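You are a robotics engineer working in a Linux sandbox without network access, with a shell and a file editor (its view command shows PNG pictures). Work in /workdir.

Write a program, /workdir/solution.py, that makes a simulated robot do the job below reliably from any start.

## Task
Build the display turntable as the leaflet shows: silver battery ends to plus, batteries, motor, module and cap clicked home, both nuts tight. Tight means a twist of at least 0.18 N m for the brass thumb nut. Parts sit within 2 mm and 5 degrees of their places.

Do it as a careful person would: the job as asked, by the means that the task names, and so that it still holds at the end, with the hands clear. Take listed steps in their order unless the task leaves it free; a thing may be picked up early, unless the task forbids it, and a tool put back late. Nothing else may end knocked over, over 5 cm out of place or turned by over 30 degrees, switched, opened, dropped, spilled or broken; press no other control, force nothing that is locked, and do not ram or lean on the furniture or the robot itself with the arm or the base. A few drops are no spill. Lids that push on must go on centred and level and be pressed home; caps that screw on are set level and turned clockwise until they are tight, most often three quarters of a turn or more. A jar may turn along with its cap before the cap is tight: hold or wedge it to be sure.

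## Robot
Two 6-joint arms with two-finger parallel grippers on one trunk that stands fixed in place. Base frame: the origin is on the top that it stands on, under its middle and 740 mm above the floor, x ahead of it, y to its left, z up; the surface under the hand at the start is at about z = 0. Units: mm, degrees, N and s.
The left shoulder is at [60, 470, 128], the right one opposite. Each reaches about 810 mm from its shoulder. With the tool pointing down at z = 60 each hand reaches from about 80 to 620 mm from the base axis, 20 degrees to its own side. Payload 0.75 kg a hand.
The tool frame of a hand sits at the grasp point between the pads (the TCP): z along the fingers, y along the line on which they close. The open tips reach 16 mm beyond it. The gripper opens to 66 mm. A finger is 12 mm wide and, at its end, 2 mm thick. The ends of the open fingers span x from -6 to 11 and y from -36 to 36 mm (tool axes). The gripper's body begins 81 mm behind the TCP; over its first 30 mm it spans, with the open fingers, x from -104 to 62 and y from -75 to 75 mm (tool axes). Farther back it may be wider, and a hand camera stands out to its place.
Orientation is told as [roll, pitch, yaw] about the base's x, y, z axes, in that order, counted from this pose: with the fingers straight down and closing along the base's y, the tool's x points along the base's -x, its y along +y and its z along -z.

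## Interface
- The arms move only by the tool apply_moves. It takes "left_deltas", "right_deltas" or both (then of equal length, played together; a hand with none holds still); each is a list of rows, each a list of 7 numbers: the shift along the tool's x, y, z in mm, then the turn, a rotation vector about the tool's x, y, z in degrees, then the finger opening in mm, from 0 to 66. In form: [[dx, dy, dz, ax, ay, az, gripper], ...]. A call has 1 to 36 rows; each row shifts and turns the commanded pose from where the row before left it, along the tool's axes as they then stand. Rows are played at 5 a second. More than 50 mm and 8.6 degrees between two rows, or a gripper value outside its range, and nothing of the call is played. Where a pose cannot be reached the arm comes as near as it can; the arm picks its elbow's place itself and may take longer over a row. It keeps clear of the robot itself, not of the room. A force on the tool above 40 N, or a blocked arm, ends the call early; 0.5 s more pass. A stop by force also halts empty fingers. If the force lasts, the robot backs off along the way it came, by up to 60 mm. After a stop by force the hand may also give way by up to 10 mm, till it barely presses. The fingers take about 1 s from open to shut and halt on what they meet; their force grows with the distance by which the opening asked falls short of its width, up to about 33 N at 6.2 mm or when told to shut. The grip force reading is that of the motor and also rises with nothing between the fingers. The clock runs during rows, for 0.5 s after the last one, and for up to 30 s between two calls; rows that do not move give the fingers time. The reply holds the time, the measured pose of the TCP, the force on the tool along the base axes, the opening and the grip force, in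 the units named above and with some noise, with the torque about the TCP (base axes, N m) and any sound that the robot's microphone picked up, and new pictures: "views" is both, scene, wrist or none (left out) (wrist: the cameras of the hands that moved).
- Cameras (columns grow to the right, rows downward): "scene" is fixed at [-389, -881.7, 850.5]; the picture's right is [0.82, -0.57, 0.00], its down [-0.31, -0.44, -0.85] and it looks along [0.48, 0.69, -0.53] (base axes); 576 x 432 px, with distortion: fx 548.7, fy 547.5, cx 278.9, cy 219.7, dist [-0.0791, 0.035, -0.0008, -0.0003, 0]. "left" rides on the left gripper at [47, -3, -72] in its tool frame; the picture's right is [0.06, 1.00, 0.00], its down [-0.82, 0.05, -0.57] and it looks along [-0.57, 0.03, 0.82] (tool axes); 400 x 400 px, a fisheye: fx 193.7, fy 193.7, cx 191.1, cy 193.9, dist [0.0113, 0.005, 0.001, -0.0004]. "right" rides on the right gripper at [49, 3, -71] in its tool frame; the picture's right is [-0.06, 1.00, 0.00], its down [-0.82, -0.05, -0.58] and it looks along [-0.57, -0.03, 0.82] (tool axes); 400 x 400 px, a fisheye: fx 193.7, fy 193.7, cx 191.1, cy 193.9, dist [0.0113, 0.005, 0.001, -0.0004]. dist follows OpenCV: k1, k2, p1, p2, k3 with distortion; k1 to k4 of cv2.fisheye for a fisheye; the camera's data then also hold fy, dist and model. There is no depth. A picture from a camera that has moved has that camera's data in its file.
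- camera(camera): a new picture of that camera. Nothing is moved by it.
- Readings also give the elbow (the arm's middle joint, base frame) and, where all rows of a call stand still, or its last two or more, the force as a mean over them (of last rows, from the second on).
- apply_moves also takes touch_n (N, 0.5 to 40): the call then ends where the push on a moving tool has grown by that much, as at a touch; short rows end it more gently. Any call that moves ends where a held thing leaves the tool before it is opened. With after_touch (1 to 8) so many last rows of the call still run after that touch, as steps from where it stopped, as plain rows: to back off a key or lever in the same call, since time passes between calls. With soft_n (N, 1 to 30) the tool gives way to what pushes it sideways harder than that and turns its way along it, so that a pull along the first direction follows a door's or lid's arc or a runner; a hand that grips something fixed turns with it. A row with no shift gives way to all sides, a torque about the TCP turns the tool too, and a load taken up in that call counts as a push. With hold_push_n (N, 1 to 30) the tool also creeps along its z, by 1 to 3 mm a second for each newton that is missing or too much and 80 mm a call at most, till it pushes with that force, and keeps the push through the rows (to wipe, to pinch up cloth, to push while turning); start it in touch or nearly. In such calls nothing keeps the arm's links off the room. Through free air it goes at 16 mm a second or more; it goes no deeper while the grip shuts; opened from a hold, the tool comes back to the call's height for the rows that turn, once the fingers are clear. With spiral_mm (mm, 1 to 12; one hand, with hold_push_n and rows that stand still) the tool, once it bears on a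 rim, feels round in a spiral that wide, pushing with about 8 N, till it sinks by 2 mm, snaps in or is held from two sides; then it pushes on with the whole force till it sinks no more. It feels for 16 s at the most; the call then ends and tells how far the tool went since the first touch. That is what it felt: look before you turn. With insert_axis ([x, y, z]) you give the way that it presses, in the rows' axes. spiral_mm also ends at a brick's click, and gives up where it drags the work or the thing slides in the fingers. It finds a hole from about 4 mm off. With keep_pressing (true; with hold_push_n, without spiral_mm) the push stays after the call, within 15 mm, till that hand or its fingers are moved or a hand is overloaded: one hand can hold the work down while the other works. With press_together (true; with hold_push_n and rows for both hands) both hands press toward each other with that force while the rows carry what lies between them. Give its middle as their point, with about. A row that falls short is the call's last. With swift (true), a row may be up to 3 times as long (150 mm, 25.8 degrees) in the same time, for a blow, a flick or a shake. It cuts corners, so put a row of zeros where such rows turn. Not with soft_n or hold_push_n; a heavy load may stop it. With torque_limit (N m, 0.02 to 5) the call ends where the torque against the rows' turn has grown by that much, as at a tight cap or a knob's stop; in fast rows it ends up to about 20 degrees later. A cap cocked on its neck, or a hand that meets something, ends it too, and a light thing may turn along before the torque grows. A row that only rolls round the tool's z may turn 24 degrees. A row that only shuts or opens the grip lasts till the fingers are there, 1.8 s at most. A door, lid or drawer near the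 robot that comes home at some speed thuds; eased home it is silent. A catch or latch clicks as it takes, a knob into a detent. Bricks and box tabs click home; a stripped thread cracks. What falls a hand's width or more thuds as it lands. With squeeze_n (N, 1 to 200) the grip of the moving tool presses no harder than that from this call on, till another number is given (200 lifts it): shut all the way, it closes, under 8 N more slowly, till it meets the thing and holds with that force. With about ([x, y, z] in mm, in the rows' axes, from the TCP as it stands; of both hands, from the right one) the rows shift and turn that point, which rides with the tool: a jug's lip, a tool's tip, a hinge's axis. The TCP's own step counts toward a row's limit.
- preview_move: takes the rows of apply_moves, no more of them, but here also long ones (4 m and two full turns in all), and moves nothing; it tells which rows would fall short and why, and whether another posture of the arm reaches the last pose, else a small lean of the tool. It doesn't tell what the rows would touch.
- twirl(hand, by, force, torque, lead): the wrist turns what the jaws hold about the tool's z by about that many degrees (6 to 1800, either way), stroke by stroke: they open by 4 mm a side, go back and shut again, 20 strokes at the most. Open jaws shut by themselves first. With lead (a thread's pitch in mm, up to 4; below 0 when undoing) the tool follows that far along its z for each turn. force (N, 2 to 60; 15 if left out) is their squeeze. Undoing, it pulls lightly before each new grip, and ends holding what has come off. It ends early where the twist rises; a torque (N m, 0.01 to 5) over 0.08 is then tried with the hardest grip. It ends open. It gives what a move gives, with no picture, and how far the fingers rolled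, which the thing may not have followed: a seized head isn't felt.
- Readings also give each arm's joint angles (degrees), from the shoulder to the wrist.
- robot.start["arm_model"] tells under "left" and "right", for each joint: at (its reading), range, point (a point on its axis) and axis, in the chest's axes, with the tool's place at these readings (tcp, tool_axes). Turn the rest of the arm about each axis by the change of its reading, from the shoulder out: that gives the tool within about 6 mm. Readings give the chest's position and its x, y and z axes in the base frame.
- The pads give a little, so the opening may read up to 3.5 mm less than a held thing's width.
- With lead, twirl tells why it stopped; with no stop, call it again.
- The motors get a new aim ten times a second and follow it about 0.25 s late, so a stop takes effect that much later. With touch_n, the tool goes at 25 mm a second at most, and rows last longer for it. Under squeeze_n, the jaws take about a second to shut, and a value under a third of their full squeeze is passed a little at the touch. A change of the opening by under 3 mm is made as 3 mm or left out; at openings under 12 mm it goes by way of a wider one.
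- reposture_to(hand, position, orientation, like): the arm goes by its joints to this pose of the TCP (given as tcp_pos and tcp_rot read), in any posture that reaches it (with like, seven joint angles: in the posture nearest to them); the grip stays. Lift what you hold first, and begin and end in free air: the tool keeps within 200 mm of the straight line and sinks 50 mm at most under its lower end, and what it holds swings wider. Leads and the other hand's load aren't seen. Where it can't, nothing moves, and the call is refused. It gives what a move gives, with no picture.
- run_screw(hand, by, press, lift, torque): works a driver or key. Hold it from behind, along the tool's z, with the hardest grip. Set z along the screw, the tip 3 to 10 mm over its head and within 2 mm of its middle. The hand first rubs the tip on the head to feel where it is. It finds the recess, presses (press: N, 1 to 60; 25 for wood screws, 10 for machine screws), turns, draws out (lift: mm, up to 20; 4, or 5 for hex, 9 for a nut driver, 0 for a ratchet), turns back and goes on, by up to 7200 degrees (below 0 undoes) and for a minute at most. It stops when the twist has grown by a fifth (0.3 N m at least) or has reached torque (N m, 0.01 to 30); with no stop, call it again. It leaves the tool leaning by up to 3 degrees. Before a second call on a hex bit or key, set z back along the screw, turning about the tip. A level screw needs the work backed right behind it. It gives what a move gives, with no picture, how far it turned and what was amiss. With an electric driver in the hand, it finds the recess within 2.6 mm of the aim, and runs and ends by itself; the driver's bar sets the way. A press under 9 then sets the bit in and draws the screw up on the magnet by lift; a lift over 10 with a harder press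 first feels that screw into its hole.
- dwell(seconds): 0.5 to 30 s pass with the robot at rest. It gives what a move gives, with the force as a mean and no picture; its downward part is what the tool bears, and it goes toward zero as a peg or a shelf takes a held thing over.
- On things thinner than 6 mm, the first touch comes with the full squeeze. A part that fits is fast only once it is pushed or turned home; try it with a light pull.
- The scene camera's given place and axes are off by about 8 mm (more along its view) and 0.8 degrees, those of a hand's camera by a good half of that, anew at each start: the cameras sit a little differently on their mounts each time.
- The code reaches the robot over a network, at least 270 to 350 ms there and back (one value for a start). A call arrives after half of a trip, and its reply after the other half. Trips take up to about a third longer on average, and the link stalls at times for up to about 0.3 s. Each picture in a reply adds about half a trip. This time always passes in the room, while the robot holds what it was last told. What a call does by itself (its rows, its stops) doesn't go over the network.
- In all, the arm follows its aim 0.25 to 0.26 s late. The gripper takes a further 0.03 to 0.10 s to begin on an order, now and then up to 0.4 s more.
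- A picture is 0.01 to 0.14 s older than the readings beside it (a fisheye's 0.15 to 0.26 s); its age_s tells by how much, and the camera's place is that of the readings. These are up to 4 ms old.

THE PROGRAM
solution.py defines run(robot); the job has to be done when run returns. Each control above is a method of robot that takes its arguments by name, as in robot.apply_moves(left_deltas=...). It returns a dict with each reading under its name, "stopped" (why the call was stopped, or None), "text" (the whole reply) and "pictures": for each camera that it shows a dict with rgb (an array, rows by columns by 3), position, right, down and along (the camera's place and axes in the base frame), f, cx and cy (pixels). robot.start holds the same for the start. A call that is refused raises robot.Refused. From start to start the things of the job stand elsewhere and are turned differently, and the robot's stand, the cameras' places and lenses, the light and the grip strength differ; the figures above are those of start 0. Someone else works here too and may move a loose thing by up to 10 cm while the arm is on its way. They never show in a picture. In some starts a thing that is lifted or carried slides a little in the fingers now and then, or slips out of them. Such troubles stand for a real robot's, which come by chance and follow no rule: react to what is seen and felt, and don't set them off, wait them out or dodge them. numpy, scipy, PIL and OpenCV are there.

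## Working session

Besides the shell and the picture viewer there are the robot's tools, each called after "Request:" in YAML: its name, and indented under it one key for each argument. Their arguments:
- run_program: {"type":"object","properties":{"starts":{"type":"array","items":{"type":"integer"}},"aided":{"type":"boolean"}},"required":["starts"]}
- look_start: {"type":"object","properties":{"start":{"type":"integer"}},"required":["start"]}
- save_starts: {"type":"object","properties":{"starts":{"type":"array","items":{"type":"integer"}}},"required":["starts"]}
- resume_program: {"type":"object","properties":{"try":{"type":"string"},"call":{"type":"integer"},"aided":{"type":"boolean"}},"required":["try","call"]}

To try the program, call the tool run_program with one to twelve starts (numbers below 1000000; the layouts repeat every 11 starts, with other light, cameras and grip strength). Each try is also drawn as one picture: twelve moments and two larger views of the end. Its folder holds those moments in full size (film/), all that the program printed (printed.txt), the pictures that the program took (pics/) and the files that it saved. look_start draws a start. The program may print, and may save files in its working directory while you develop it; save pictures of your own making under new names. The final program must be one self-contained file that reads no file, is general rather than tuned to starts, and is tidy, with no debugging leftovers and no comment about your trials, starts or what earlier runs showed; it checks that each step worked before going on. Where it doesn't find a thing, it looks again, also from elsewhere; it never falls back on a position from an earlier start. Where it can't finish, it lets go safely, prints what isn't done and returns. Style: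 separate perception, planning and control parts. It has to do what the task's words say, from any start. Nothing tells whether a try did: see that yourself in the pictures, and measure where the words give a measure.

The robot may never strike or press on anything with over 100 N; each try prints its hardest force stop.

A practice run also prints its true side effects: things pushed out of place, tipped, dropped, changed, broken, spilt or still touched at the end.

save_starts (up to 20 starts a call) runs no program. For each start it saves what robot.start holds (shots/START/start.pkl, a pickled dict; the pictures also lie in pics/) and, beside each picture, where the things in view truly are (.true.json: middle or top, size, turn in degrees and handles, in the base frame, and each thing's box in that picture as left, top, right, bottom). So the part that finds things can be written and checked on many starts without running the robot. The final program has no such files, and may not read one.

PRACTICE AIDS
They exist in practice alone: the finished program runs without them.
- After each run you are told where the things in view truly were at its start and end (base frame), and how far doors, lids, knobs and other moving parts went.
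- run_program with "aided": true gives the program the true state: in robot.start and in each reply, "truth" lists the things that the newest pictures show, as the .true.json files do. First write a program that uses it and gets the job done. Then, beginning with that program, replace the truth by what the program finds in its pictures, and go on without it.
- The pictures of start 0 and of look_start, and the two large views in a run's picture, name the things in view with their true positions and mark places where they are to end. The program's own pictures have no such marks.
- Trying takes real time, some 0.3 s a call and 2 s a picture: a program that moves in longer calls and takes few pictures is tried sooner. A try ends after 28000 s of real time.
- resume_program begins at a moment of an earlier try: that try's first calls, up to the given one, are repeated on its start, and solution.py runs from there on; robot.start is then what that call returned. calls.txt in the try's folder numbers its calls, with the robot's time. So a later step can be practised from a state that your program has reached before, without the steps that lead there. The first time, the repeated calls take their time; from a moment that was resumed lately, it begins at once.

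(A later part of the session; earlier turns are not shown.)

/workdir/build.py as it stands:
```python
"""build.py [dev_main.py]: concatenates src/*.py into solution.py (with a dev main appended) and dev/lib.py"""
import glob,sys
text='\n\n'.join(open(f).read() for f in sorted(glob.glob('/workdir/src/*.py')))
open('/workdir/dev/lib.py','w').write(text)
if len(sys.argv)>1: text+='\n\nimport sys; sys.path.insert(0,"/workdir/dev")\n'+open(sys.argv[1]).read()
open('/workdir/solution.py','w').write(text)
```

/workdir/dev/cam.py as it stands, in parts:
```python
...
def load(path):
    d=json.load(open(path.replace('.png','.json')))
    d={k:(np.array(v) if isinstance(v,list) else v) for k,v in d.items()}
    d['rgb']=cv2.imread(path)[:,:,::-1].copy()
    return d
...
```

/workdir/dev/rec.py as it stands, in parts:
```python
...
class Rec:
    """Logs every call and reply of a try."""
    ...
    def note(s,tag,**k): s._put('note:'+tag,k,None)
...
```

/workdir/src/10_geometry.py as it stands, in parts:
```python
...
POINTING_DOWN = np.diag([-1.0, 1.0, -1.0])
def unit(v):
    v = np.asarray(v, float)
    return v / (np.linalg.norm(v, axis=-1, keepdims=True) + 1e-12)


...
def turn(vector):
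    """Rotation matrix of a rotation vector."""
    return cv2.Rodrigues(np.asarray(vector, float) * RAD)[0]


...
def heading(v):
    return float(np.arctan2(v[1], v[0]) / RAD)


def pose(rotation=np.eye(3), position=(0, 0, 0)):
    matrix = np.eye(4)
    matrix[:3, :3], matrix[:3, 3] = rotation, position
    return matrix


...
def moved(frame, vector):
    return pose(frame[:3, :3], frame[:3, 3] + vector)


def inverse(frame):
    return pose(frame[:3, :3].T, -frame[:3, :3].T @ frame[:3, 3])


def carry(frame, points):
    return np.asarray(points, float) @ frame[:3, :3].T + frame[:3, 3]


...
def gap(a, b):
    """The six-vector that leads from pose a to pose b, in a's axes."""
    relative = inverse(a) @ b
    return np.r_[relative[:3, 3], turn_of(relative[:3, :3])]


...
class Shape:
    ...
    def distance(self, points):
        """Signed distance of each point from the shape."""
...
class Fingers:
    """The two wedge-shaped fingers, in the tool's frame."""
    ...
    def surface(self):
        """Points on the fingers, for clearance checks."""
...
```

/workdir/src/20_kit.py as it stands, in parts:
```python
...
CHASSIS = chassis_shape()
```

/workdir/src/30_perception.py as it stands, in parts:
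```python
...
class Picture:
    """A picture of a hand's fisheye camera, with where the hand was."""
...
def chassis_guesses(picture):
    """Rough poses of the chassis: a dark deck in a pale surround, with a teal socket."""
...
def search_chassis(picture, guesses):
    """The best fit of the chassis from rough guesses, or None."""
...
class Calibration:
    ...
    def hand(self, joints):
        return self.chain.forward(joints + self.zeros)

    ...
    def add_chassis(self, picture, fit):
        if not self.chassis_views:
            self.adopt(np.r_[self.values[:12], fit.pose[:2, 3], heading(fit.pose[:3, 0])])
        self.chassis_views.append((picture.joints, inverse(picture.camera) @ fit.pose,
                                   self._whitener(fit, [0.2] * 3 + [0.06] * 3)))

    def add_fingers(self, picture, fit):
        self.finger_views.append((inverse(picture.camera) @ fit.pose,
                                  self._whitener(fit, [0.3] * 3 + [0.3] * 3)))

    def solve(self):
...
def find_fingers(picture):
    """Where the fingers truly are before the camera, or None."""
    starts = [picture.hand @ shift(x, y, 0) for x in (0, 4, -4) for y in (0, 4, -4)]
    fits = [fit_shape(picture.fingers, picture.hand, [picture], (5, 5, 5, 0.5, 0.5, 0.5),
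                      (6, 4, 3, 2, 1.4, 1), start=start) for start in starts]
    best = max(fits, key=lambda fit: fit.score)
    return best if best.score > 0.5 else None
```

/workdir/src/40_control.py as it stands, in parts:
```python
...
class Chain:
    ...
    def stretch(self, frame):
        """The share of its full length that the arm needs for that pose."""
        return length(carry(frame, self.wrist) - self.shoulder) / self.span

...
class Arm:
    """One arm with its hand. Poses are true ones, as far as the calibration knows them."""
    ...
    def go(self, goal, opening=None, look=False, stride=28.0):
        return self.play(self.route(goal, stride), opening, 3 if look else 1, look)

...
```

```bash
cd /workdir && cat src/30_perception.py src/40_control.py
```

```text
# =====================================================================================
# Perception
# =====================================================================================


def camera_pose(shot):
    axes = np.array([shot["right"], shot["down"], shot["along"]], float).T
    return pose(Rotation.from_matrix(axes).as_matrix(), shot["position"])


class Picture:
    """A picture of a hand's fisheye camera, with where the hand was."""

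    def __init__(self, shot, joints, opening, calibration):
        self.rgb = np.asarray(shot["rgb"])
        self.focal = np.array([shot["f"], shot.get("fy", shot["f"])])
        self.middle = np.array([shot["cx"], shot["cy"]])
        self.bend = np.r_[np.asarray(shot["dist"], float)[3::-1], 1.0]
        self.joints, self.fingers = joints, Fingers(opening)
        self.locate(calibration)

    def locate(self, calibration):
        self.hand = calibration.hand(self.joints)
        self.camera = self.hand @ calibration.mount
        self.eye = self.camera[:3, 3]

    def pixels(self, points):
        """Pixels of points that are given in the camera's frame."""
        radius = np.hypot(points[..., 0], points[..., 1])
        angle = np.arctan2(radius, points[..., 2])
        scale = angle * np.polyval(self.bend, angle ** 2) / np.maximum(radius, 1e-9)
        return self.middle + self.focal * points[..., :2] * scale[..., None]

    def project(self, points):
        return self.pixels(carry(inverse(self.camera), points))

    def rays(self, pixels):
        flat = (np.asarray(pixels, float) - self.middle) / self.focal
        bent = angle = np.linalg.norm(flat, axis=-1, keepdims=True)
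        for _ in range(5):
            angle = bent / np.polyval(self.bend, angle ** 2)
        rays = np.concatenate([unit(flat) * np.sin(angle), np.cos(angle)], -1)
        return rays @ self.camera[:3, :3].T

    def at_height(self, pixels, height):
        rays = self.rays(pixels)
        return self.eye + rays * (height - self.eye[2]) / np.minimum(rays[..., 2:], -1e-3)

    def in_frame(self, pixels):
        size = np.array(self.rgb.shape[1::-1])
        inside = ((pixels > 3) & (pixels < size - 4)).all(-1) & (pixels[..., 1] < 0.85 * size[1])
        return inside & (np.linalg.norm(pixels - self.middle, axis=-1) < 200)

    @cached_property
    def light(self):
        """The picture in linear light, in which the lens blurs."""
        return cv2.GaussianBlur((self.rgb.astype(np.float32) / 255) ** 2.2, (0, 0), 0.5)

    @cached_property
    def slopes(self):
        """Gradients of the light, and the gain that turns them into grey levels."""
        level = cv2.GaussianBlur(self.light, (0, 0), 1.0).mean(2) + 0.005
        return (cv2.Scharr(self.light, -1, 1, 0) / 32, cv2.Scharr(self.light, -1, 0, 1) / 32,
                255 / 2.2 * level ** (1 / 2.2 - 1))

    def edges_near(self, pixels, normals, reach):
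        """For each pixel, how far along its normal an edge lies, and how sure that is."""
        steps = np.arange(-int(5 * max(reach, 1)), int(5 * max(reach, 1)) + 1) * 0.5
        line = np.float32(pixels[:, None] + steps[:, None] * normals[:, None])
        dx, dy, gain = (cv2.remap(layer, line, None, cv2.INTER_CUBIC) for layer in self.slopes)
        nx, ny = np.float32(normals[:, None, :1]), np.float32(normals[:, None, 1:])
        across = np.linalg.norm(dx * nx + dy * ny, axis=2)
        along = np.linalg.norm(dy * nx - dx * ny, axis=2)
        before, here, after = across[:, :-2], across[:, 1:-1], across[:, 2:]
        peak = (here > before) & (here >= after)
        place = steps[1:-1] + peak * 0.25 * (before - after) / np.minimum(
            before - 2 * here + after, -1e-9)
        strength = np.maximum(((across - 1.5 * along) * gain)[:, 1:-1] - 2, 0)
        weight = peak * strength / (strength + 6) * np.exp(-0.5 * (place / reach) ** 2)
        total = weight.sum(1)
        return (weight * place).sum(1) / (total + 1e-9), total / (total + 0.2)


@dataclass
class Fit:
    """A shape's pose as found in pictures."""
    pose: np.ndarray
    score: float
    information: np.ndarray
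    points: int


def visible_contour(shape, frame, picture, hiders):
    """The edge points of a shape at that pose which the picture can show."""
    contour = shape.contour(carry(inverse(frame), picture.eye))
    points = carry(frame, contour[0])
    seen = picture.in_frame(picture.project(points))
    if not isinstance(shape, Fingers):
        for hider, place in [(picture.fingers, picture.hand), *hiders]:
            back = inverse(place)
            seen[seen] = ~hider.hides(carry(back, picture.eye), carry(back, points[seen]), 1.2)
    return [column[seen] for column in contour]


def edge_equations(contour, frame, picture, reach):
    """Offsets of the picture's edges from the contour, their weights and their Jacobian."""
    points, tangents = contour[:2]
    to_camera = inverse(picture.camera) @ frame
    local = carry(to_camera, points)
    pixels = picture.pixels(local)
    slopes = np.stack([picture.pixels(local + 0.1 * axis) - pixels
                       for axis in to_camera[:3, :3].T], -1) * 10
    along = unit(np.einsum("nij,nj->ni", slopes, tangents))
    normals = np.c_[-along[:, 1], along[:, 0]]
    offsets, weights = picture.edges_near(pixels, normals, reach)
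    pull = np.einsum("ni,nij->nj", normals, slopes)
    return offsets, weights, np.c_[pull, np.cross(points, pull) * RAD]


def fit_shape(shape, guess, pictures, spread, reaches=(3, 2, 1.4, 1, 0.8), hiders=(), start=None):
    """Moves a shape from a guess onto the edges in the pictures.

    `spread` is how far the guess may be off, along and about its own axes.
    """
    frame = guess if start is None else start
    prior = np.diag(1 / np.square(spread, dtype=float))
    information, found = np.zeros((6, 6)), np.zeros(0)
    for reach in reaches:
        contours = [(visible_contour(shape, frame, p, hiders), p) for p in pictures]
        contours = [(contour, p) for contour, p in contours if len(contour[0]) > 5]
        if not contours:
            return Fit(frame, 0.0, np.zeros((6, 6)), 0)
        for _ in range(2):
            offsets, found, jacobian = map(np.concatenate, zip(
                *(edge_equations(contour, frame, p, reach) for contour, p in contours)))
            weighted = jacobian.T * found / max(reach, 1) ** 2
            information = weighted @ jacobian
            back = np.kron(np.eye(2), frame[:3, :3].T @ guess[:3, :3])
            step = np.linalg.solve(information + back @ prior @ back.T,
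                                   weighted @ offsets - back @ prior @ gap(guess, frame))
            frame = frame @ nudge(step)
    return Fit(frame, float(found.mean()), information, len(found))


def ground_view(picture, centre, size, height, scale):
    """The picture as seen from above on a level plane; rows run along x, columns along y."""
    axes = [centre[k] + (np.arange(int(size[k] / scale)) + 0.5) * scale - size[k] / 2
            for k in range(2)]
    points = np.stack([*np.meshgrid(*axes, indexing="ij"),
                       np.full((len(axes[0]), len(axes[1])), float(height))], -1)
    pixels = np.float32(picture.project(points))
    return cv2.remap(picture.rgb, pixels, None, cv2.INTER_LINEAR), pixels, points


def finger_mask(picture):
    """True where the picture shows the scene and not the fingers or the lens's rim."""
    grid = np.stack(np.meshgrid(np.arange(1, 400, 4), np.arange(1, 400, 4)), -1) + 0.5
    far = picture.eye + 500 * picture.rays(grid.reshape(-1, 2))
    back = inverse(picture.hand)
    hidden = picture.fingers.hides(carry(back, picture.eye), carry(back, far), 4.0)
    clear = picture.in_frame(grid) & ~hidden.reshape(grid.shape[:2])
    return cv2.resize(np.uint8(clear), picture.rgb.shape[1::-1], interpolation=cv2.INTER_NEAREST)


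def chassis_guesses(picture):
    """Rough poses of the chassis: a dark deck in a pale surround, with a teal socket."""
    scale = 2.5
    rgb, pixels, points = ground_view(picture, (350, 20), (560, 760), DECK, scale)
    clear = cv2.remap(finger_mask(picture), pixels, None, cv2.INTER_NEAREST) > 0
    if clear.sum() < 2000:
        return []
    tone = np.log(rgb.astype(np.float32) + 8)
    bright = tone.mean(2)
    dark = np.clip((np.percentile(bright[clear], 70) - 0.22 - bright) / 0.15, -1, 1) * clear
    teal = tone[..., 1] - tone[..., 0]
    teal = cv2.GaussianBlur(np.clip((teal - cv2.medianBlur(np.uint8(np.clip(
        teal * 100 + 128, 0, 255)), 15) / np.float32(100) + 1.28) / 0.15, 0, 1) * clear, (0, 0), 3)
    grid = np.stack(np.meshgrid(*[(np.arange(121) - 60) * scale] * 2, indexing="ij"), -1)
    guesses = []
    for yaw in range(0, 360, 8):
        local = grid @ turn(Z * yaw)[:2, :2]
        beyond = (abs(local) - (75, 95)).max(-1)
        deck = np.float32((beyond < 0) & (beyond > -35)) - ((beyond > 0) & (beyond < 25))
        socket = np.float32((abs(local - (53, 19.5)) < (12, 18)).all(-1))
        score = (cv2.filter2D(np.float32(dark), -1, deck / abs(deck).sum())
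                 + 2 * cv2.filter2D(np.float32(teal), -1, socket / socket.sum()))
        best = np.unravel_index(score.argmax(), score.shape)
        guesses.append((score[best], shift(*points[best][:2], 0) @ spin(yaw)))
    return [guess for _, guess in sorted(guesses, key=lambda item: -item[0])[:4]]


def search_chassis(picture, guesses):
    """The best fit of the chassis from rough guesses, or None."""
    fits = []
    for guess in guesses:
        for step in ((0, 0), (8, 0), (-8, 0), (0, 8), (0, -8)):
            fits.append(fit_shape(CHASSIS, guess @ shift(*step, 0), [picture], (30, 30, 10, 4, 4, 8),
                                  (7, 5, 4, 3, 2, 1.4, 1, 0.8)))
            if fits[-1].score > 0.62 and fits[-1].points > 250:
                return fits[-1]
    best = max(fits, key=lambda fit: fit.score * (fit.points > 250), default=None)
    return best if best and best.score > 0.5 and best.points > 250 else None


class Calibration:
    """What an arm's readings are off by, learnt from pictures of the chassis and the fingers.

    The unknowns are the six joints' zeros, the camera's seat, and the chassis's x, y and yaw.
    """

    SPREAD = np.array([0.3, 0.4, 0.6, 3, 3, 3, 4, 4, 4, 0.4, 0.4, 0.4, 1e3, 1e3, 1e2])

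    def __init__(self, chain, mount):
        self.chain, self.given_mount = chain, mount
        self.chassis_views, self.finger_views = [], []
        self.adopt(np.zeros(15))

    def adopt(self, values):
        self.values = values
        self.zeros = values[:6]
        self.mount = self.given_mount @ nudge(values[6:12])
        self.chassis = shift(values[12], values[13], 0) @ spin(values[14])

    def hand(self, joints):
        return self.chain.forward(joints + self.zeros)

    @staticmethod
    def _whitener(fit, noise):
        """Weights for a fit's six-vector, given noise that the picture knows nothing of."""
        cover = np.linalg.inv(fit.information + 1e-6 * np.eye(6)) + np.diag(np.square(noise))
        return np.linalg.cholesky(np.linalg.inv(cover)).T

    def add_chassis(self, picture, fit):
        if not self.chassis_views:
            self.adopt(np.r_[self.values[:12], fit.pose[:2, 3], heading(fit.pose[:3, 0])])
        self.chassis_views.append((picture.joints, inverse(picture.camera) @ fit.pose,
                                   self._whitener(fit, [0.2] * 3 + [0.06] * 3)))

    def add_fingers(self, picture, fit):
        self.finger_views.append((inverse(picture.camera) @ fit.pose,
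                                  self._whitener(fit, [0.3] * 3 + [0.3] * 3)))

    def solve(self):
        def residuals(values):
            self.adopt(values)
            parts = [values / self.SPREAD]
            for joints, seen, weights in self.chassis_views:
                parts.append(weights @ gap(self.hand(joints) @ self.mount @ seen, self.chassis))
            for seen, weights in self.finger_views:
                parts.append(weights @ gap(self.mount @ seen, np.eye(4)))
            return np.concatenate(parts)

        self.adopt(least_squares(residuals, self.values, loss="soft_l1", f_scale=2.0,
                                 x_scale=np.minimum(self.SPREAD, 5), max_nfev=12).x)


def find_fingers(picture):
    """Where the fingers truly are before the camera, or None."""
    starts = [picture.hand @ shift(x, y, 0) for x in (0, 4, -4) for y in (0, 4, -4)]
    fits = [fit_shape(picture.fingers, picture.hand, [picture], (5, 5, 5, 0.5, 0.5, 0.5),
                      (6, 4, 3, 2, 1.4, 1), start=start) for start in starts]
    best = max(fits, key=lambda fit: fit.score)
    return best if best.score > 0.5 else None
# =====================================================================================
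# Control
# =====================================================================================

JOINTS = [0, 1, 3, 4, 5, 6]


class Chain:
    """An arm's kinematics."""

    def __init__(self, start, side):
        model = start["arm_model"][side]
        chest = np.array(start["chest position"], float)
        self.rest = np.array(model["at"], float)[JOINTS]
        self.limits = np.array(model["range"], float)[JOINTS]
        self.points = np.array(model["point"], float)[JOINTS] + chest
        self.axes = unit(np.array(model["axis"], float)[JOINTS])
        self.tool = pose(Rotation.from_matrix(np.array(model["tool_axes"]).T).as_matrix(),
                         np.array(model["tcp"]) + chest)
        self.shoulder = self.points[1]
        self.wrist = carry(inverse(self.tool), self.points[4])
        self.span = length(self.points[2] - self.shoulder) + length(self.points[4] - self.points[2])

    def links(self, joints):
        """The joints' axes and points, and the tool's pose."""
        rotation, offset = np.eye(3), np.zeros(3)
        axes, points = np.empty((6, 3)), np.empty((6, 3))
        for k in range(6):
            axes[k], points[k] = rotation @ self.axes[k], rotation @ self.points[k] + offset
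            rotation = rotation @ turn(self.axes[k] * (joints[k] - self.rest[k]))
            offset = points[k] - rotation @ self.points[k]
        return axes, points, pose(rotation, offset) @ self.tool

    def forward(self, joints):
        return self.links(joints)[2]

    def jacobian(self, joints, point=(0, 0, 0)):
        """Shift of a point of the tool, and the tool's turn, per degree of each joint."""
        axes, points, tool = self.links(joints)
        return np.vstack([np.cross(axes, carry(tool, point) - points).T * RAD, axes.T]), tool

    def stretch(self, frame):
        """The share of its full length that the arm needs for that pose."""
        return length(carry(frame, self.wrist) - self.shoulder) / self.span

    def inverse(self, frame, seed=None):
        """Joint angles for a pose, or None if it is out of reach."""
        if self.stretch(frame) > 0.998:
            return None
        joints = self._seed(frame) if seed is None else np.array(seed, float)
        for _ in range(25):
            jacobian, tool = self.jacobian(joints)
            error = np.r_[frame[:3, 3] - tool[:3, 3], turn_of(frame[:3, :3] @ tool[:3, :3].T)]
            if abs(error).max() < 2e-3:
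                joints[5] = wrap(joints[5]) if seed is None else joints[5]
                return joints
            step = np.linalg.lstsq(jacobian, error, rcond=None)[0]
            joints = joints + step * min(1.0, 25 / abs(step).max())
        return None

    def _seed(self, frame):
        bearing = heading(carry(frame, self.wrist) - self.shoulder)
        joints = np.array([bearing * self.axes[0, 2], 15.0, 85.0, 0.0, 80.0, 0.0])
        axes, _, tool = self.links(joints)
        level = turn_between(frame[:3, 2], tool[:3, 2]) @ frame[:3, 0]
        joints[5] = np.arctan2(np.cross(tool[:3, 0], level) @ axes[5], tool[:3, 0] @ level) / RAD
        return joints


class Arm:
    """One arm with its hand. Poses are true ones, as far as the calibration knows them."""

    STIFFNESS = np.array([43.0, 265.0, 227.0, 10.4, 37.0, 10.4]) * RAD  # N m per degree
    DEAD_BAND = np.array([0.3, 1.1, 0.7, 0.2, 0.35, 0.55])              # degrees, from end to end

    def __init__(self, robot, side):
        self.robot, self.side = robot, side
        self.chain = Chain(robot.start, side)
        self.joints = np.array(robot.start[side + "_joint angles"], float)[JOINTS]
        self.heard = ""
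        self._read(robot.start)
        self.aim = self.joints.copy()
        self.band = np.array([-self.DEAD_BAND, self.DEAD_BAND]) / 2
        self.opening = float(np.clip(self.width, 0, 66))
        mount = inverse(self.chain.forward(self.joints)) @ camera_pose(robot.start["pictures"][side])
        self.calibration = Calibration(self.chain, mount)

    # ---- state

    @property
    def hand(self):
        return self.calibration.hand(self.joints)

    def _read(self, reply):
        side = self.side
        rotation = Rotation.from_euler("xyz", reply[side + "_tcp_rot"], degrees=True).as_matrix()
        coarse = np.array(reply[side + "_joint angles"], float)[JOINTS]
        fine = self.chain.inverse(pose(rotation @ POINTING_DOWN, reply[side + "_tcp_pos"]), coarse)
        self.joints = coarse if fine is None else fine
        self.width = reply[side + "_gripper_width"]
        self.squeeze = reply[side + "_grasp_force"]
        self.force = np.array(reply.get(side + "_mean force") or reply[side + "_force"], float)
        self.reply = reply

    def solve(self, frame, seed=None):
        """The readings at which the hand truly is at that pose, or None if out of reach."""
        joints = self.chain.inverse(frame, None if seed is None else seed + self.calibration.zeros)
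        if joints is None:
            return None
        joints = joints - self.calibration.zeros
        low, high = self.chain.limits.T
        return joints if ((joints > low + 3) & (joints < high - 3)).all() else None

    # ---- calls to the robot

    def play(self, aims, opening=None, still=1, look=False, **options):
        """Sends the motors' aim through these joint angles; returns a picture if asked to."""
        self.opening = self.opening if opening is None else float(np.clip(opening, 0, 66))
        before, rows, reached = self.joints, [], []
        here, frame = self.aim, self.chain.forward(self.aim)
        for aim in aims:
            step = gap(frame, self.chain.forward(aim))
            count = int(max(length(step[:3]) / 44, length(step[3:]) / 7.8)) + 1
            for joints in np.linspace(here, aim, count + 1)[1:]:
                following = self.chain.forward(joints)
                rows.append([*map(float, gap(frame, following)), self.opening])
                reached.append(joints)
                frame = following
            here = aim
        rows += [[0.0] * 6 + [self.opening]] * still
        reached += [here] * still
        for first in range(0, len(rows), 36):
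            views = "wrist" if look and first + 36 >= len(rows) else "none"
            self.take(self.robot.apply_moves(
                **{self.side + "_deltas": rows[first:first + 36]}, views=views, **options))
            self.aim = reached[:first + 36][-1]
            if self.reply["stopped"] or "short" in self.reply["text"]:
                self.forget_aim()
                return self.look() if look else None
        self._learn_band(self.joints - before)
        if look:
            shot = self.reply["pictures"][self.side]
            return Picture(shot, self.joints, self.width, self.calibration)
        return None

    def take(self, reply):
        self._read(reply)
        self.heard += " ".join(line for line in reply["text"].splitlines() if "sound" in line)

    def forget_aim(self):
        """After a stop, or a move of the robot's own, the aim is where the arm is."""
        self.aim = self.joints.copy()
        self.band = np.array([-self.DEAD_BAND, self.DEAD_BAND]) / 2

    def look(self):
        return self.play([], still=2, look=True)

    def _learn_band(self, motion):
        """A joint that has just moved shows one end of its dead band."""
        lead = self.aim - self.joints
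        for k in np.flatnonzero(abs(motion) > 0.15):
            far = lead[k] - np.sign(motion[k]) * 0.8 * self.DEAD_BAND[k]
            self.band[:, k] = sorted((lead[k], far))

    # ---- free moves

    def route(self, goal, stride):
        """Joint angles along a smooth way round the shoulder to a pose."""
        start, end = self.aim, self.solve(goal)
        if end is None:
            raise OutOfReach(f"the {self.side} arm cannot reach {goal[:3, 3].round()}")
        ends = [self.calibration.hand(joints)[:3, 3] - self.chain.shoulder for joints in (start, end)]
        polar = np.array([(length(v[:2]), heading(v) * RAD, v[2]) for v in ends])
        count = int(max(length(ends[1] - ends[0]) / stride, abs(end - start)[5] / 7)) + 1
        way = []
        for even in np.arange(1, count + 1) / count:
            share = even - 0.6 * np.sin(2 * np.pi * even) / (2 * np.pi) * (count > 3)
            radius, bearing, height = polar[0] + share * (polar[1] - polar[0])
            blend = start + share * (end - start)
            position = self.chain.shoulder + (radius * np.cos(bearing), radius * np.sin(bearing), height)
            joints = self.solve(pose(self.calibration.hand(blend)[:3, :3], position), blend)
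            way.append(blend if joints is None else joints)
        return way

    def go(self, goal, opening=None, look=False, stride=28.0):
        return self.play(self.route(goal, stride), opening, 3 if look else 1, look)

    # ---- fine moves

    def step(self, motion, look=False):
        """Turns the joints by small angles, crossing their dead bands where need be."""
        lead = self.aim - self.joints
        slack = np.where(motion > 0, np.maximum(self.band[1] - lead, 0),
                         np.minimum(self.band[0] - lead, 0))
        aim = self.aim + motion + slack * np.clip(abs(motion) / (0.25 * self.DEAD_BAND), 0, 1)
        return self.play([aim], still=2 if look else 1, look=look)

    def steer(self, goal, point, ahead, by_wrist, look=False):
        """One step toward a pose along its `ahead` vector, bringing a point of the tool into line.

        The wrist's joints move more finely than the arm's, so the last corrections are theirs.
        """
        jacobian, hand = self.chain.jacobian(self.joints + self.calibration.zeros, point)
        axis = unit(ahead) if length(ahead) > 0 else Z
        aside = carry(goal, point) - carry(hand, point)
        aside -= axis * (aside @ axis)
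        twist = turn_of(goal[:3, :3] @ hand[:3, :3].T)
        if not by_wrist:
            return self.step(np.linalg.solve(jacobian, np.r_[ahead + aside, twist]), look)
        motion = np.linalg.solve(jacobian, np.r_[ahead, 0, 0, 0])
        flat = np.eye(3) - np.outer(axis, axis)
        wrist = np.vstack([flat @ jacobian[:3, 3:], axis @ jacobian[3:, 3:]])
        motion[3:] += 0.8 * np.linalg.lstsq(wrist, np.r_[aside, twist @ axis], rcond=None)[0]
        return self.step(motion, look)
```

```bash
cd /workdir && cat dev/rec.py dev/tools.py dev/t10.py; ls runs/004_start0/pics | head -60; ls pics; cat shots/0/pics/000_scene.true.json | head -c 2500
```

```text
import pickle, time
class Rec:
    """Logs every call and reply of a try."""
    def __init__(s, robot):
        s._r=robot; s.start=robot.start; s.Refused=robot.Refused
        s._f=open('log.pkl','wb'); s.n=0; s.t0=time.time(); s._put('start',{},robot.start)
    def _put(s,name,k,r):
        pickle.dump(dict(name=name,args=k,reply=r,n=s.n,wall=time.time()-s.t0),s._f); s._f.flush()
    def __getattr__(s,name):
        def call(**k):
            s.n+=1
            r=getattr(s._r,name)(**k); s._put(name,k,r); return r
        return call
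    def note(s,tag,**k): s._put('note:'+tag,k,None)
def read(run):
    import glob
    p=glob.glob(f'/workdir/runs/{run}*/log.pkl')[0]
    out=[]
    with open(p,'rb') as f:
        while True:
            try: out.append(pickle.load(f))
            except (EOFError,pickle.UnpicklingError): return out
from lib import *
import lib, rec, pickle, time
np.set_printoptions(precision=2,suppress=True,linewidth=200)
class Fake:
    def __init__(s,start): s.start=start
def pictures_of(log):
    """arms, [(side, Picture, entry)]"""
    arms={s:Arm(Fake(log[0]['reply']),s) for s in('left','right')};out=[]
    for e in log:
        r=e['reply']
        if not r or 'left_tcp_pos' not in r: continue
        for s,c in r['pictures'].items():
            if s in arms:
                a=arms[s];a._read(r);out.append((s,Picture(c,a.joints,a.width,a.calibration),e))
    return arms,out
def draw(p,items,k=3,crop=True,size=None,pad=25):
    im=cv2.resize(p.rgb,None,fx=k,fy=k,interpolation=cv2.INTER_CUBIC);U=[]
    for it,col in zip(items,[(255,0,255),(0,255,0),(0,255,255),(255,255,0)]*9):
        sh,fr=it[:2];c=visible_contour(sh,fr,p,it[2] if len(it)>2 else ());uv=p.project(carry(fr,c[0]));U.append(uv)
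        for a in uv: cv2.circle(im,tuple(((a+.5)*k-.5).round().astype(int)),1 if k>4 else 0,col,-1)
    if crop and len(U[0]):
        m=(U[0].min(0)+U[0].max(0))/2*k;h=int((np.ptp(U[0],axis=0).max()/2+pad)*k)
        im=cv2.getRectSubPix(im,(2*h,2*h),(float(round(m[0]))+.5,float(round(m[1]))+.5))
    return cv2.resize(im,(size,size),interpolation=cv2.INTER_AREA) if size else im
def sheet(ims,cols,path='/workdir/pics/a.png'):
    ims=list(ims)
    while len(ims)%cols: ims.append(ims[0]*0)
    cv2.imwrite(path,np.vstack([np.hstack(ims[i:i+cols]) for i in range(0,len(ims),cols)])[:,:,::-1])
def label(im,t):
    im=np.ascontiguousarray(im);cv2.putText(im,t,(2,13),0,.45,(0,0,0),3);cv2.putText(im,t,(2,13),0,.45,(255,255,255),1);return im
from tools import *
log=rec.read('006');arms,P=pictures_of(log)
for side in('left','right'):
    c=arms[side].calibration;ps=[p for s,p,e in P if s==side]
    t=time.time();f=find_fingers(ps[0]);print('fingers',f.score,gap(ps[0].hand,f.pose),time.time()-t)
    c.add_fingers(ps[0],f);c.solve()
    for p in ps[1:12]:
        p.locate(c);t=time.time()
        f=search_chassis(p,chassis_guesses(p) if not c.chassis_views else [c.chassis])
        if not f: print('fail');continue
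        g=gap(c.chassis,f.pose);t1=time.time()-t
        c.add_chassis(p,f);c.solve();print(round(f.score,2),f.points,g,c.values,round(t1,2),round(time.time()-t,2))
for s in range(20):
    st=pickle.load(open(f'../shots/{s}/start.pkl','rb'));arms,P=pictures_of([dict(reply=st)])
    for side,p,e in P:
        f=find_fingers(p);c=search_chassis(p,chassis_guesses(p))
        print(s,side,f and (round(f.score,2),gap(p.hand,f.pose)),c and (round(c.score,2),c.points,c.pose[:3,3].round(0),round(heading(c.pose[:3,0]))))
000_left.json
000_left.png
000_right.json
000_right.png
000_scene.json
000_scene.png
002_left.json
002_left.png
004_left.json
004_left.png
005_left.json
005_left.png
006_left.json
006_left.png
008_left.json
008_left.png
009_left.json
009_left.png
010_left.json
010_left.png
012_left.json
012_left.png
013_left.json
013_left.png
014_left.json
014_left.png
016_left.json
016_left.png
017_left.json
017_left.png
018_left.json
018_left.png
020_left.json
020_left.png
021_left.json
021_left.png
024_left.json
024_left.png
025_left.json
025_left.png
026_left.json
026_left.png
028_left.json
028_left.png
029_left.json
029_left.png
030_left.json
030_left.png
032_left.json
032_left.png
033_left.json
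033_left.png
034_left.json
034_left.png
036_left.json
036_left.png
037_left.json
037_left.png
040_left.json
040_left.png
a.png
all_scene.png
b.png
c.png
{"time_s": 0.0, "things": [{"name": "white gear", "centre": [213.0, -245.0, 17.0], "size": [46.0, 46.0, 14.0], "yaw": -90.0, "tilt": 0, "foot_top_z": [10.0, 24.0], "box": [322, 324, 342, 342]}, {"name": "yellow gear", "centre": [210.0, -42.0, 17.0], "size": [46.0, 46.0, 14.0], "yaw": 170.0, "tilt": 0, "foot_top_z": [10.0, 24.0], "box": [268, 278, 288, 292]}, {"name": "blue gear", "centre": [283.0, -176.0, 17.0], "size": [46.0, 46.0, 14.0], "yaw": 153.0, "tilt": 0, "foot_top_z": [10.0, 24.0], "box": [327, 295, 342, 311]}, {"name": "red drive gear", "centre": [288.0, -263.0, 39.0], "size": [54.0, 54.0, 58.0], "yaw": -123.0, "tilt": 0, "foot_top_z": [10.0, 69.0], "box": [369, 308, 378, 332]}, {"name": "clear top plate", "centre": [373.0, 385.0, 18.0], "size": [190.0, 150.0, 15.0], "yaw": -90.0, "tilt": 0, "foot_top_z": [10.0, 25.0], "box": [205, 176, 279, 215]}, {"name": "steel ball", "centre": [249.0, 297.0, 17.0], "size": [14.0, 14.0, 14.0], "yaw": 125.0, "tilt": 0, "foot_top_z": [10.0, 24.0]}, {"name": "steel ball", "centre": [262.0, 229.0, 17.0], "size": [14.0, 14.0, 14.0], "yaw": -174.0, "tilt": 0, "foot_top_z": [10.0, 24.0]}, {"name": "steel ball", "centre": [180.0, 25.0, 17.0], "size": [14.0, 14.0, 14.0], "yaw": -162.0, "tilt": 0, "foot_top_z": [10.0, 24.0], "box": [250, 271, 256, 277]}, {"name": "black platter", "centre": [468.0, -258.0, 18.0], "size": [140.0, 140.0, 17.0], "yaw": -87.0, "tilt": 8, "foot_top_z": [0.0, 36.0], "box": [390, 273, 449, 310]}, {"name": "green battery", "centre": [209.0, 522.0, 7.0], "size": [50.0, 14.0, 14.0], "yaw": -12.0, "tilt": 0, "foot_top_z": [0.0, 14.0], "box": [165, 190, 181, 197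]}, {"name": "green battery", "centre": [189.0, 285.0, 17.0], "size": [50.0, 14.0, 14.0], "yaw": -1.0, "tilt": 0, "foot_top_z": [10.0, 24.0], "box": [196, 221, 213, 232]}, {"name": "brass thumb nut", "centre": [241.0, 411.0, 17.0], "size": [26.0, 26.0, 13.0], "yaw": -171.0, "tilt": 0, "foot_top_z": [10.0, 23.0], "box": [195, 198, 203, 206]}, {"name": "brass thumb nut", "centre": [183.0, 188.0, 17.0], "size": [26.0, 26.0, 13.0], "yaw": -92.0, "tilt": 0, "foot_top_z": [10.0, 23.0], "box": [215, 239, 225, 247]}, {"name": "round motor", "centre": [224.0, 340.0, 22.0], "size": [26.0, 26.0, 24.0], "yaw": 77.0, "tilt": 0, "foot_top_z": [10.0, 35.0], "box": [201, 208, 210, 219]}, {"name": "speed module", "centre": [158.0, 120.0, 17.0], "size": [32.0, 18.0, 17.0], "yaw": -134.0, "tilt": 33, "foot_top_z": [0.0, 34.0], "box": [221, 252, 231, 266]}, {"n
```

View /workdir/start0/pics/000_scene.png

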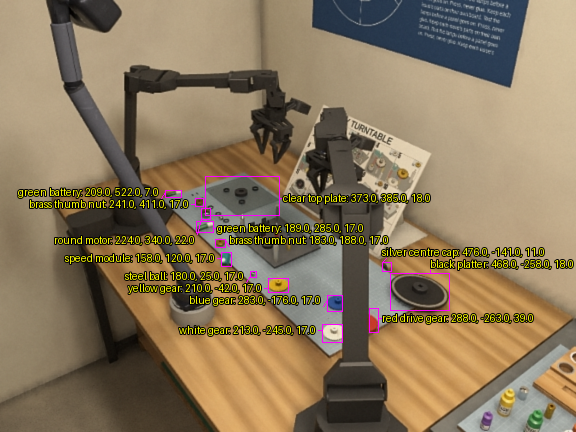

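```bash
cd /workdir && python3 -c "
import cv2,glob,numpy as np
fs=sorted(glob.glob('runs/004_start0/pics/*_left.png'))
ims=[]
for f in fs:
    im=cv2.imread(f); im=cv2.resize(im,(260,260),interpolation=cv2.INTER_AREA); cv2.putText(im,f[-12:-9],(2,14),0,.5,(0,255,255),1); ims.append(im)
while len(ims)%6: ims.append(ims[0]*0)
cv2.imwrite('pics/a.png',np.vstack([np.hstack(ims[i:i+6]) for i in range(0,len(ims),6)]))
"; python3 - <<'E'
import json,glob
for s in range(11):
    T={}
    for f in sorted(glob.glob(f'/workdir/shots/{s}/pics/*.true.json')):
        for t in json.load(open(f))['things']:
            T[(t['name'],tuple(t['centre']))]=t
    print(s,'; '.join(f"{k[0].split()[-2][:3] if k[0].endswith('gear') and 'red' not in k[0] else k[0].split()[-1][:6]} {int(k[1][0])},{int(k[1][1])},{int(k[1][2])}"+(f" t{t['tilt']}" if t.get('tilt') else '') for k,t in T.items()))
E
```

```text
0 whi 213,-245,17; yel 210,-42,17; blu 283,-176,17; gear 288,-263,39; plate 373,385,18; ball 249,297,17; ball 262,229,17; ball 180,25,17; platte 468,-258,18 t8; batter 209,522,7; batter 189,285,17; nut 241,411,17; nut 183,188,17; motor 224,340,22; module 158,120,17 t33; cap 476,-141,11 t90
1 whi 518,-288,16 t23; yel 225,-63,17; blu 228,-137,17; gear 382,-257,39; plate 423,385,18; ball 202,93,7; ball 246,240,17; ball 238,303,17; platte 418,-115,19; batter 308,249,17; batter 203,197,7; nut 257,140,17; nut 288,-100,17; motor 247,410,22; module 241,18,19; cap 319,-154,17
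2 whi 272,-208,17; yel 217,-131,17; blu 443,-332,17; gear 358,-348,39; plate 423,285,18; ball 302,315,17; ball 247,137,17; platte 418,-215,19; batter 248,458,7 t30; batter 255,355,17; nut 206,75,11 t51; nut 205,-209,11 t47; motor 286,229,22; module 383,417,16 t29; cap 501,-401,11 t36; chassi 363,10,47
3 whi 213,-395,17; yel 207,-180,17; blu 235,-311,17; gear 476,-430,36 t19; plate 433,306,18; ball 433,192,17; ball 203,112,17; ball 401,193,17; platte 368,-265,19; batter 229,351,17; batter 191,273,19 t4; nut 308,148,17; nut 273,104,17; motor 222,172,22; module 174,72,19; cap 332,-388,17
4 whi 349,-186,17; yel 168,-155,17; blu 226,-228,17; gear 317,-301,39; plate 373,335,18; ball 267,452,17; ball 163,95,17; ball 239,294,17; platte 451,-330,19; batter 164,203,17; batter 134,153,7 t172; nut 242,185,17; nut 187,-8,17; motor 188,346,22; module 212,467,16 t29; cap 451,-197,17
5 whi 243,-73,17; yel 208,-146,15 t23; blu 337,-271,17; gear 351,-141,39; plate 460,339,18; ball 260,63,17; ball 314,145,17; ball 346,161,17; platte 505,-367,19; batter 280,284,17 t47; batter 214,396,17; nut 237,263,17; nut 214,159,17; motor 250,100,22; module 279,422,9; cap 265,-400,11 t35
6 whi 205,-433,17; yel 234,-191,17; blu 213,-310,17; gear 342,-391,39; plate 373,235,18; ball 278,359,17; ball 168,334,17; ball 152,-33,7; platte 368,-265,19; batter 209,267,17; batter 225,334,17; nut 305,97,17; nut 200,-119,17; motor 185,88,22; module 179,174,19; cap 457,-413,17
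7 whi 270,-298,15 t20; yel 224,-137,17; blu 257,-219,17; gear 401,-243,39; plate 493,419,18; ball 252,285,17; ball 220,277,17; ball 240,30,17; platte 418,-115,19; batter 304,552,7 t29; batter 309,425,17; nut 220,323,17; nut 278,-47,17; motor 219,453,22; module 361,249,19; cap 496,-242,17
8 whi 286,-273,17; yel 202,-33,14 t18; blu 508,-254,17; gear 382,-266,39; plate 496,440,18; ball 235,426,17; ball 113,144,7 t87; ball 206,240,7; platte 347,-72,19; batter 325,249,17; batter 251,567,7 t59; nut 217,186,17; nut 285,370,17; motor 258,259,22; module 228,315,19; cap 271,-208,17
9 whi 284,-236,17; yel 240,6,17; blu 226,-135,17; gear 356,-302,37 t20; plate 423,385,18; ball 335,241,17; ball 204,87,7; ball 301,235,17; platte 418,-115,19; batter 325,470,17; batter 223,292,17; nut 311,-20,17; nut 206,202,12 t54; motor 233,354,22; module 207,438,16 t30; cap 434,-278,17
10 whi 266,-382,17; yel 181,-132,17; blu 171,-275,17; gear 358,-399,39; plate 360,353,18; ball 438,225,17; ball 270,102,17; ball 232,105,17; platte 388,-279,19; batter 211,161,17; batter 375,206,17; nut 165,32,17; nut 245,-262,17; motor 309,154,22; module 154,198,15 t25; cap 434,-413,17
```

View /workdir/pics/a.png

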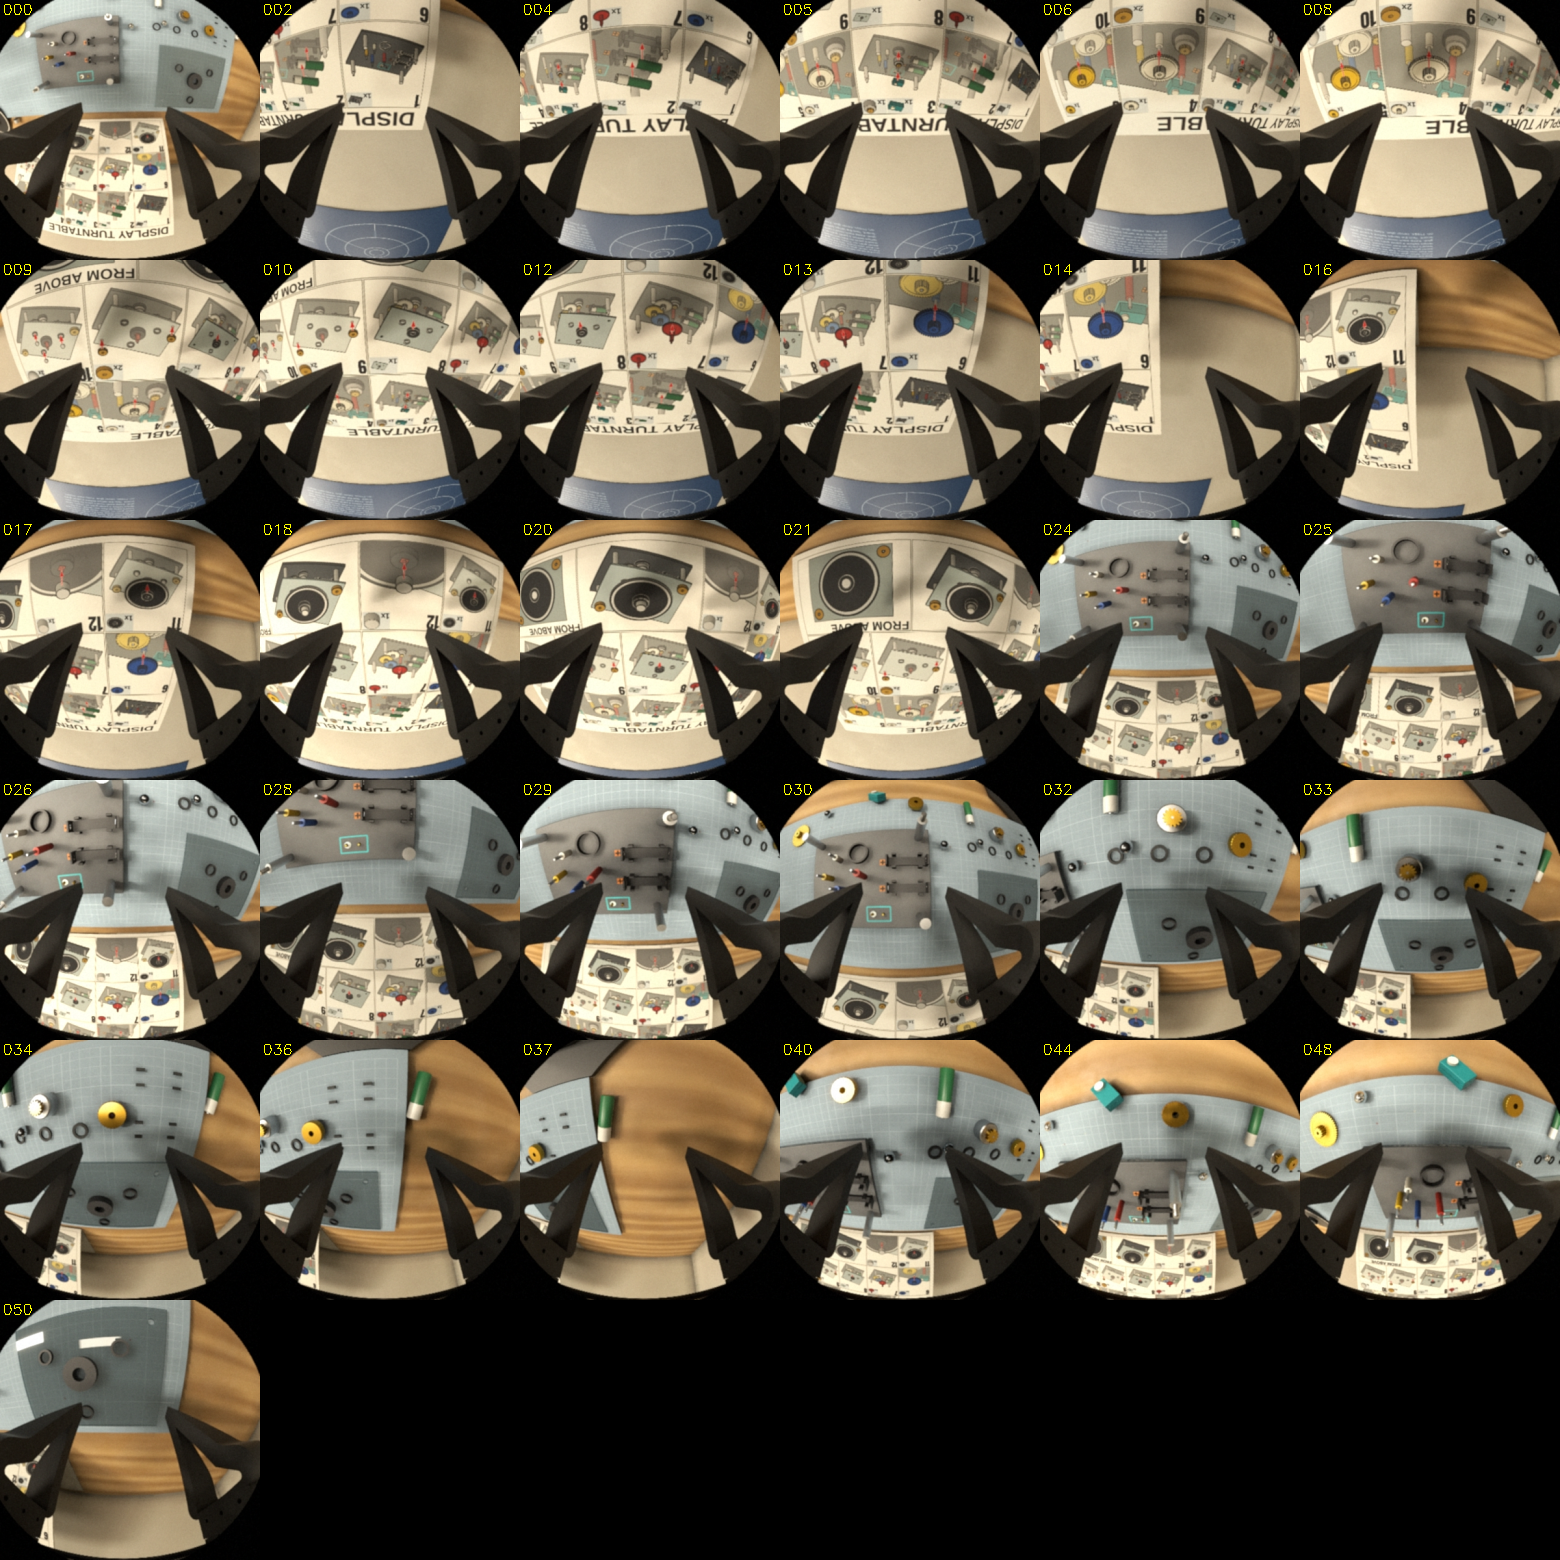

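```bash
cd /workdir && cat > dev/m_collect.py <<'E'
from rec import Rec
import json, glob, time
np.set_printoptions(precision=2,suppress=True,linewidth=200)
def down(position, yaw=0.0, lean=(0,0,0)):
    return pose(turn(np.array(lean,float)) @ turn(Z*yaw) @ POINTING_DOWN, position)
def aim_at(point, local, yaw, lean=(0,0,0)):
    f=down((0,0,0),yaw,lean); f[:3,3]=np.array(point,float)-f[:3,:3]@np.array(local,float); return f
def bearing(arm,p): return heading(np.array(p,float)-arm.chain.shoulder)
def outward(arm,p,angle):
    d=unit(np.r_[(np.array(p,float)-arm.chain.shoulder)[:2],0]); return np.cross(d,Z)*angle
BODY=np.array([(x,y,z) for x in(-104,-60,-20,20,70) for y in(-75,-35,0,35,75) for z in(-70,-111,-160)],float)
def clear(f,ch):
    P=carry(f,np.vstack([Fingers(66).surface(),BODY]))
    L=carry(inverse(ch),P)
    leaf=(abs(L[:,1])<225)&(L[:,0]>150+0.5*L[:,2])&(L[:,2]<300)
    return not leaf.any() and CHASSIS.distance(L).min()>10 and P[:,2].min()>22 and np.hypot(P[:,0],P[:,1]).min()>60
def reach(arm,point,local,yaw,lean=(0,0,0),ch=None):
    for a in (0,8,16,24):
        f=aim_at(point,local,yaw,np.array(lean)+outward(arm,point,a))
        q=arm.solve(f)
        if q is not None and arm.chain.stretch(f)<0.97 and abs(q[5])<170 and (ch is None or clear(f,ch)): return f
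def park(arm):
    s=1 if arm.side=='left' else -1
    arm.go(down((270,s*420,220),0),66)
def calibrate(robot,arm):
    c=arm.calibration
    p=Picture(robot.start['pictures'][arm.side],arm.joints0,66,c)
    f=find_fingers(p); c.add_fingers(p,f); c.solve()
    s=1 if arm.side=='left' else -1
    for spot in ((340,s*60),(340,s*160),(340,-s*20)):
        p=arm.go(reach(arm,(*spot,10),(35,0,200),bearing(arm,(*spot,0))*0.5),look=True)
        f=search_chassis(p,chassis_guesses(p))
        if f: break
    c.add_chassis(p,f); c.solve()
    for yaw,d,lean in ((0,150,(0,0,0)),(60,140,(0,0,0)),(-60,140,(0,0,0)),(0,130,(14,0,0)),(0,130,(-14,0,0)),(30,170,(0,14,0)),(-30,120,(0,-14,0))):
        centre=c.chassis[:3,3]+(0,0,16)
        g=reach(arm,centre,(35,0,d),bearing(arm,centre)+yaw,lean,c.chassis)
        if g is None: print('no reach');continue
        p=arm.go(g,look=True); robot.note('calib',side=arm.side)
        f=search_chassis(p,[c.chassis]) or search_chassis(p,chassis_guesses(p))
        if f is None: print('no fit'); continue
        e=gap(c.chassis,f.pose); c.add_chassis(p,f); c.solve()
        print(arm.side,round(f.score,2),e,'reach err',gap(g,arm.hand))
    print(c.values)
def run(robot):
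    robot=Rec(robot); t0=time.time()
    arms={s:Arm(robot,s) for s in('left','right')}
    for a in arms.values(): a.joints0=a.joints.copy()
    park(arms['right']); print(arms['right'].reply['text'])
    things={}
    def gather(reply):
        for t in reply.get('truth') or []: things[(t['name'],tuple(t['centre']))]=t
    gather(robot.start)
    done=set()
    for side,arm in arms.items():
        s=1 if side=='left' else -1
        calibrate(robot,arm); ch=arm.calibration.chassis
        spots=[(190,-30),(190,140),(190,310),(230,500),(420,500),(420,310),(400,140)]
        for x,y in spots:
            pt=(x,s*y,10); g=reach(arm,pt,(40,0,160),bearing(arm,pt)*0.3,ch=ch)
            if g is None: print('skip',pt); continue
            arm.go(g,look=True); robot.note('survey',side=side); gather(arm.reply)
        for key,t in sorted(things.items(),key=lambda kv:kv[0][1][1]*s):
            c=np.array(t['centre'],float)
            if key in done or 'chassis' in t['name'] or (side=='left' and c[1]<0): continue
            top=t['foot_top_z'][1]; big=max(t['size'])>100
            b=bearing(arm,c); n=0
            views=[((0,0,75),0,(0,0,0)),((0,0,42),0,(0,0,0)),((10,0,55),80,(0,0,0)),((10,0,55),-80,(0,0,0)),((-10,0,50),0,outward(arm,c,22))]
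            if big: views=[((30,0,130),0,(0,0,0)),((30,0,100),80,(0,0,0)),((30,0,100),-80,(0,0,0)),((10,0,45),0,(0,0,0)),((0,0,80),0,outward(arm,c,25))]
            first=True
            for local,yaw,lean in views:
                g=reach(arm,(c[0],c[1],top),local,b+yaw,lean,ch)
                if g is None: continue
                P=carry(g,Fingers(66).surface())
                if any(o is not t and 'red' in o['name'] and ((np.hypot(*(P[:,:2]-o['centre'][:2]).T)<35)&(P[:,2]<85)).any() for o in things.values()): continue
                if first:
                    arm.go(moved(g,Z*max(0,135-g[2,3]))); first=False
                arm.go(g,look=True); robot.note('part',side=side,thing=t); n+=1
                if arm.reply['stopped'] or 'short' in arm.reply['text']: print(arm.reply['text'])
            if n: done.add(key); arm.go(moved(arm.hand,Z*max(0,135-arm.hand[2,3])))
            print(side,t['name'],n)
        park(arm)
    print('wall',time.time()-t0,'sim',arm.reply['time_s'])
E
python3 build.py dev/m_collect.py && python3 -c "import solution"
```

```text
(no output)
```

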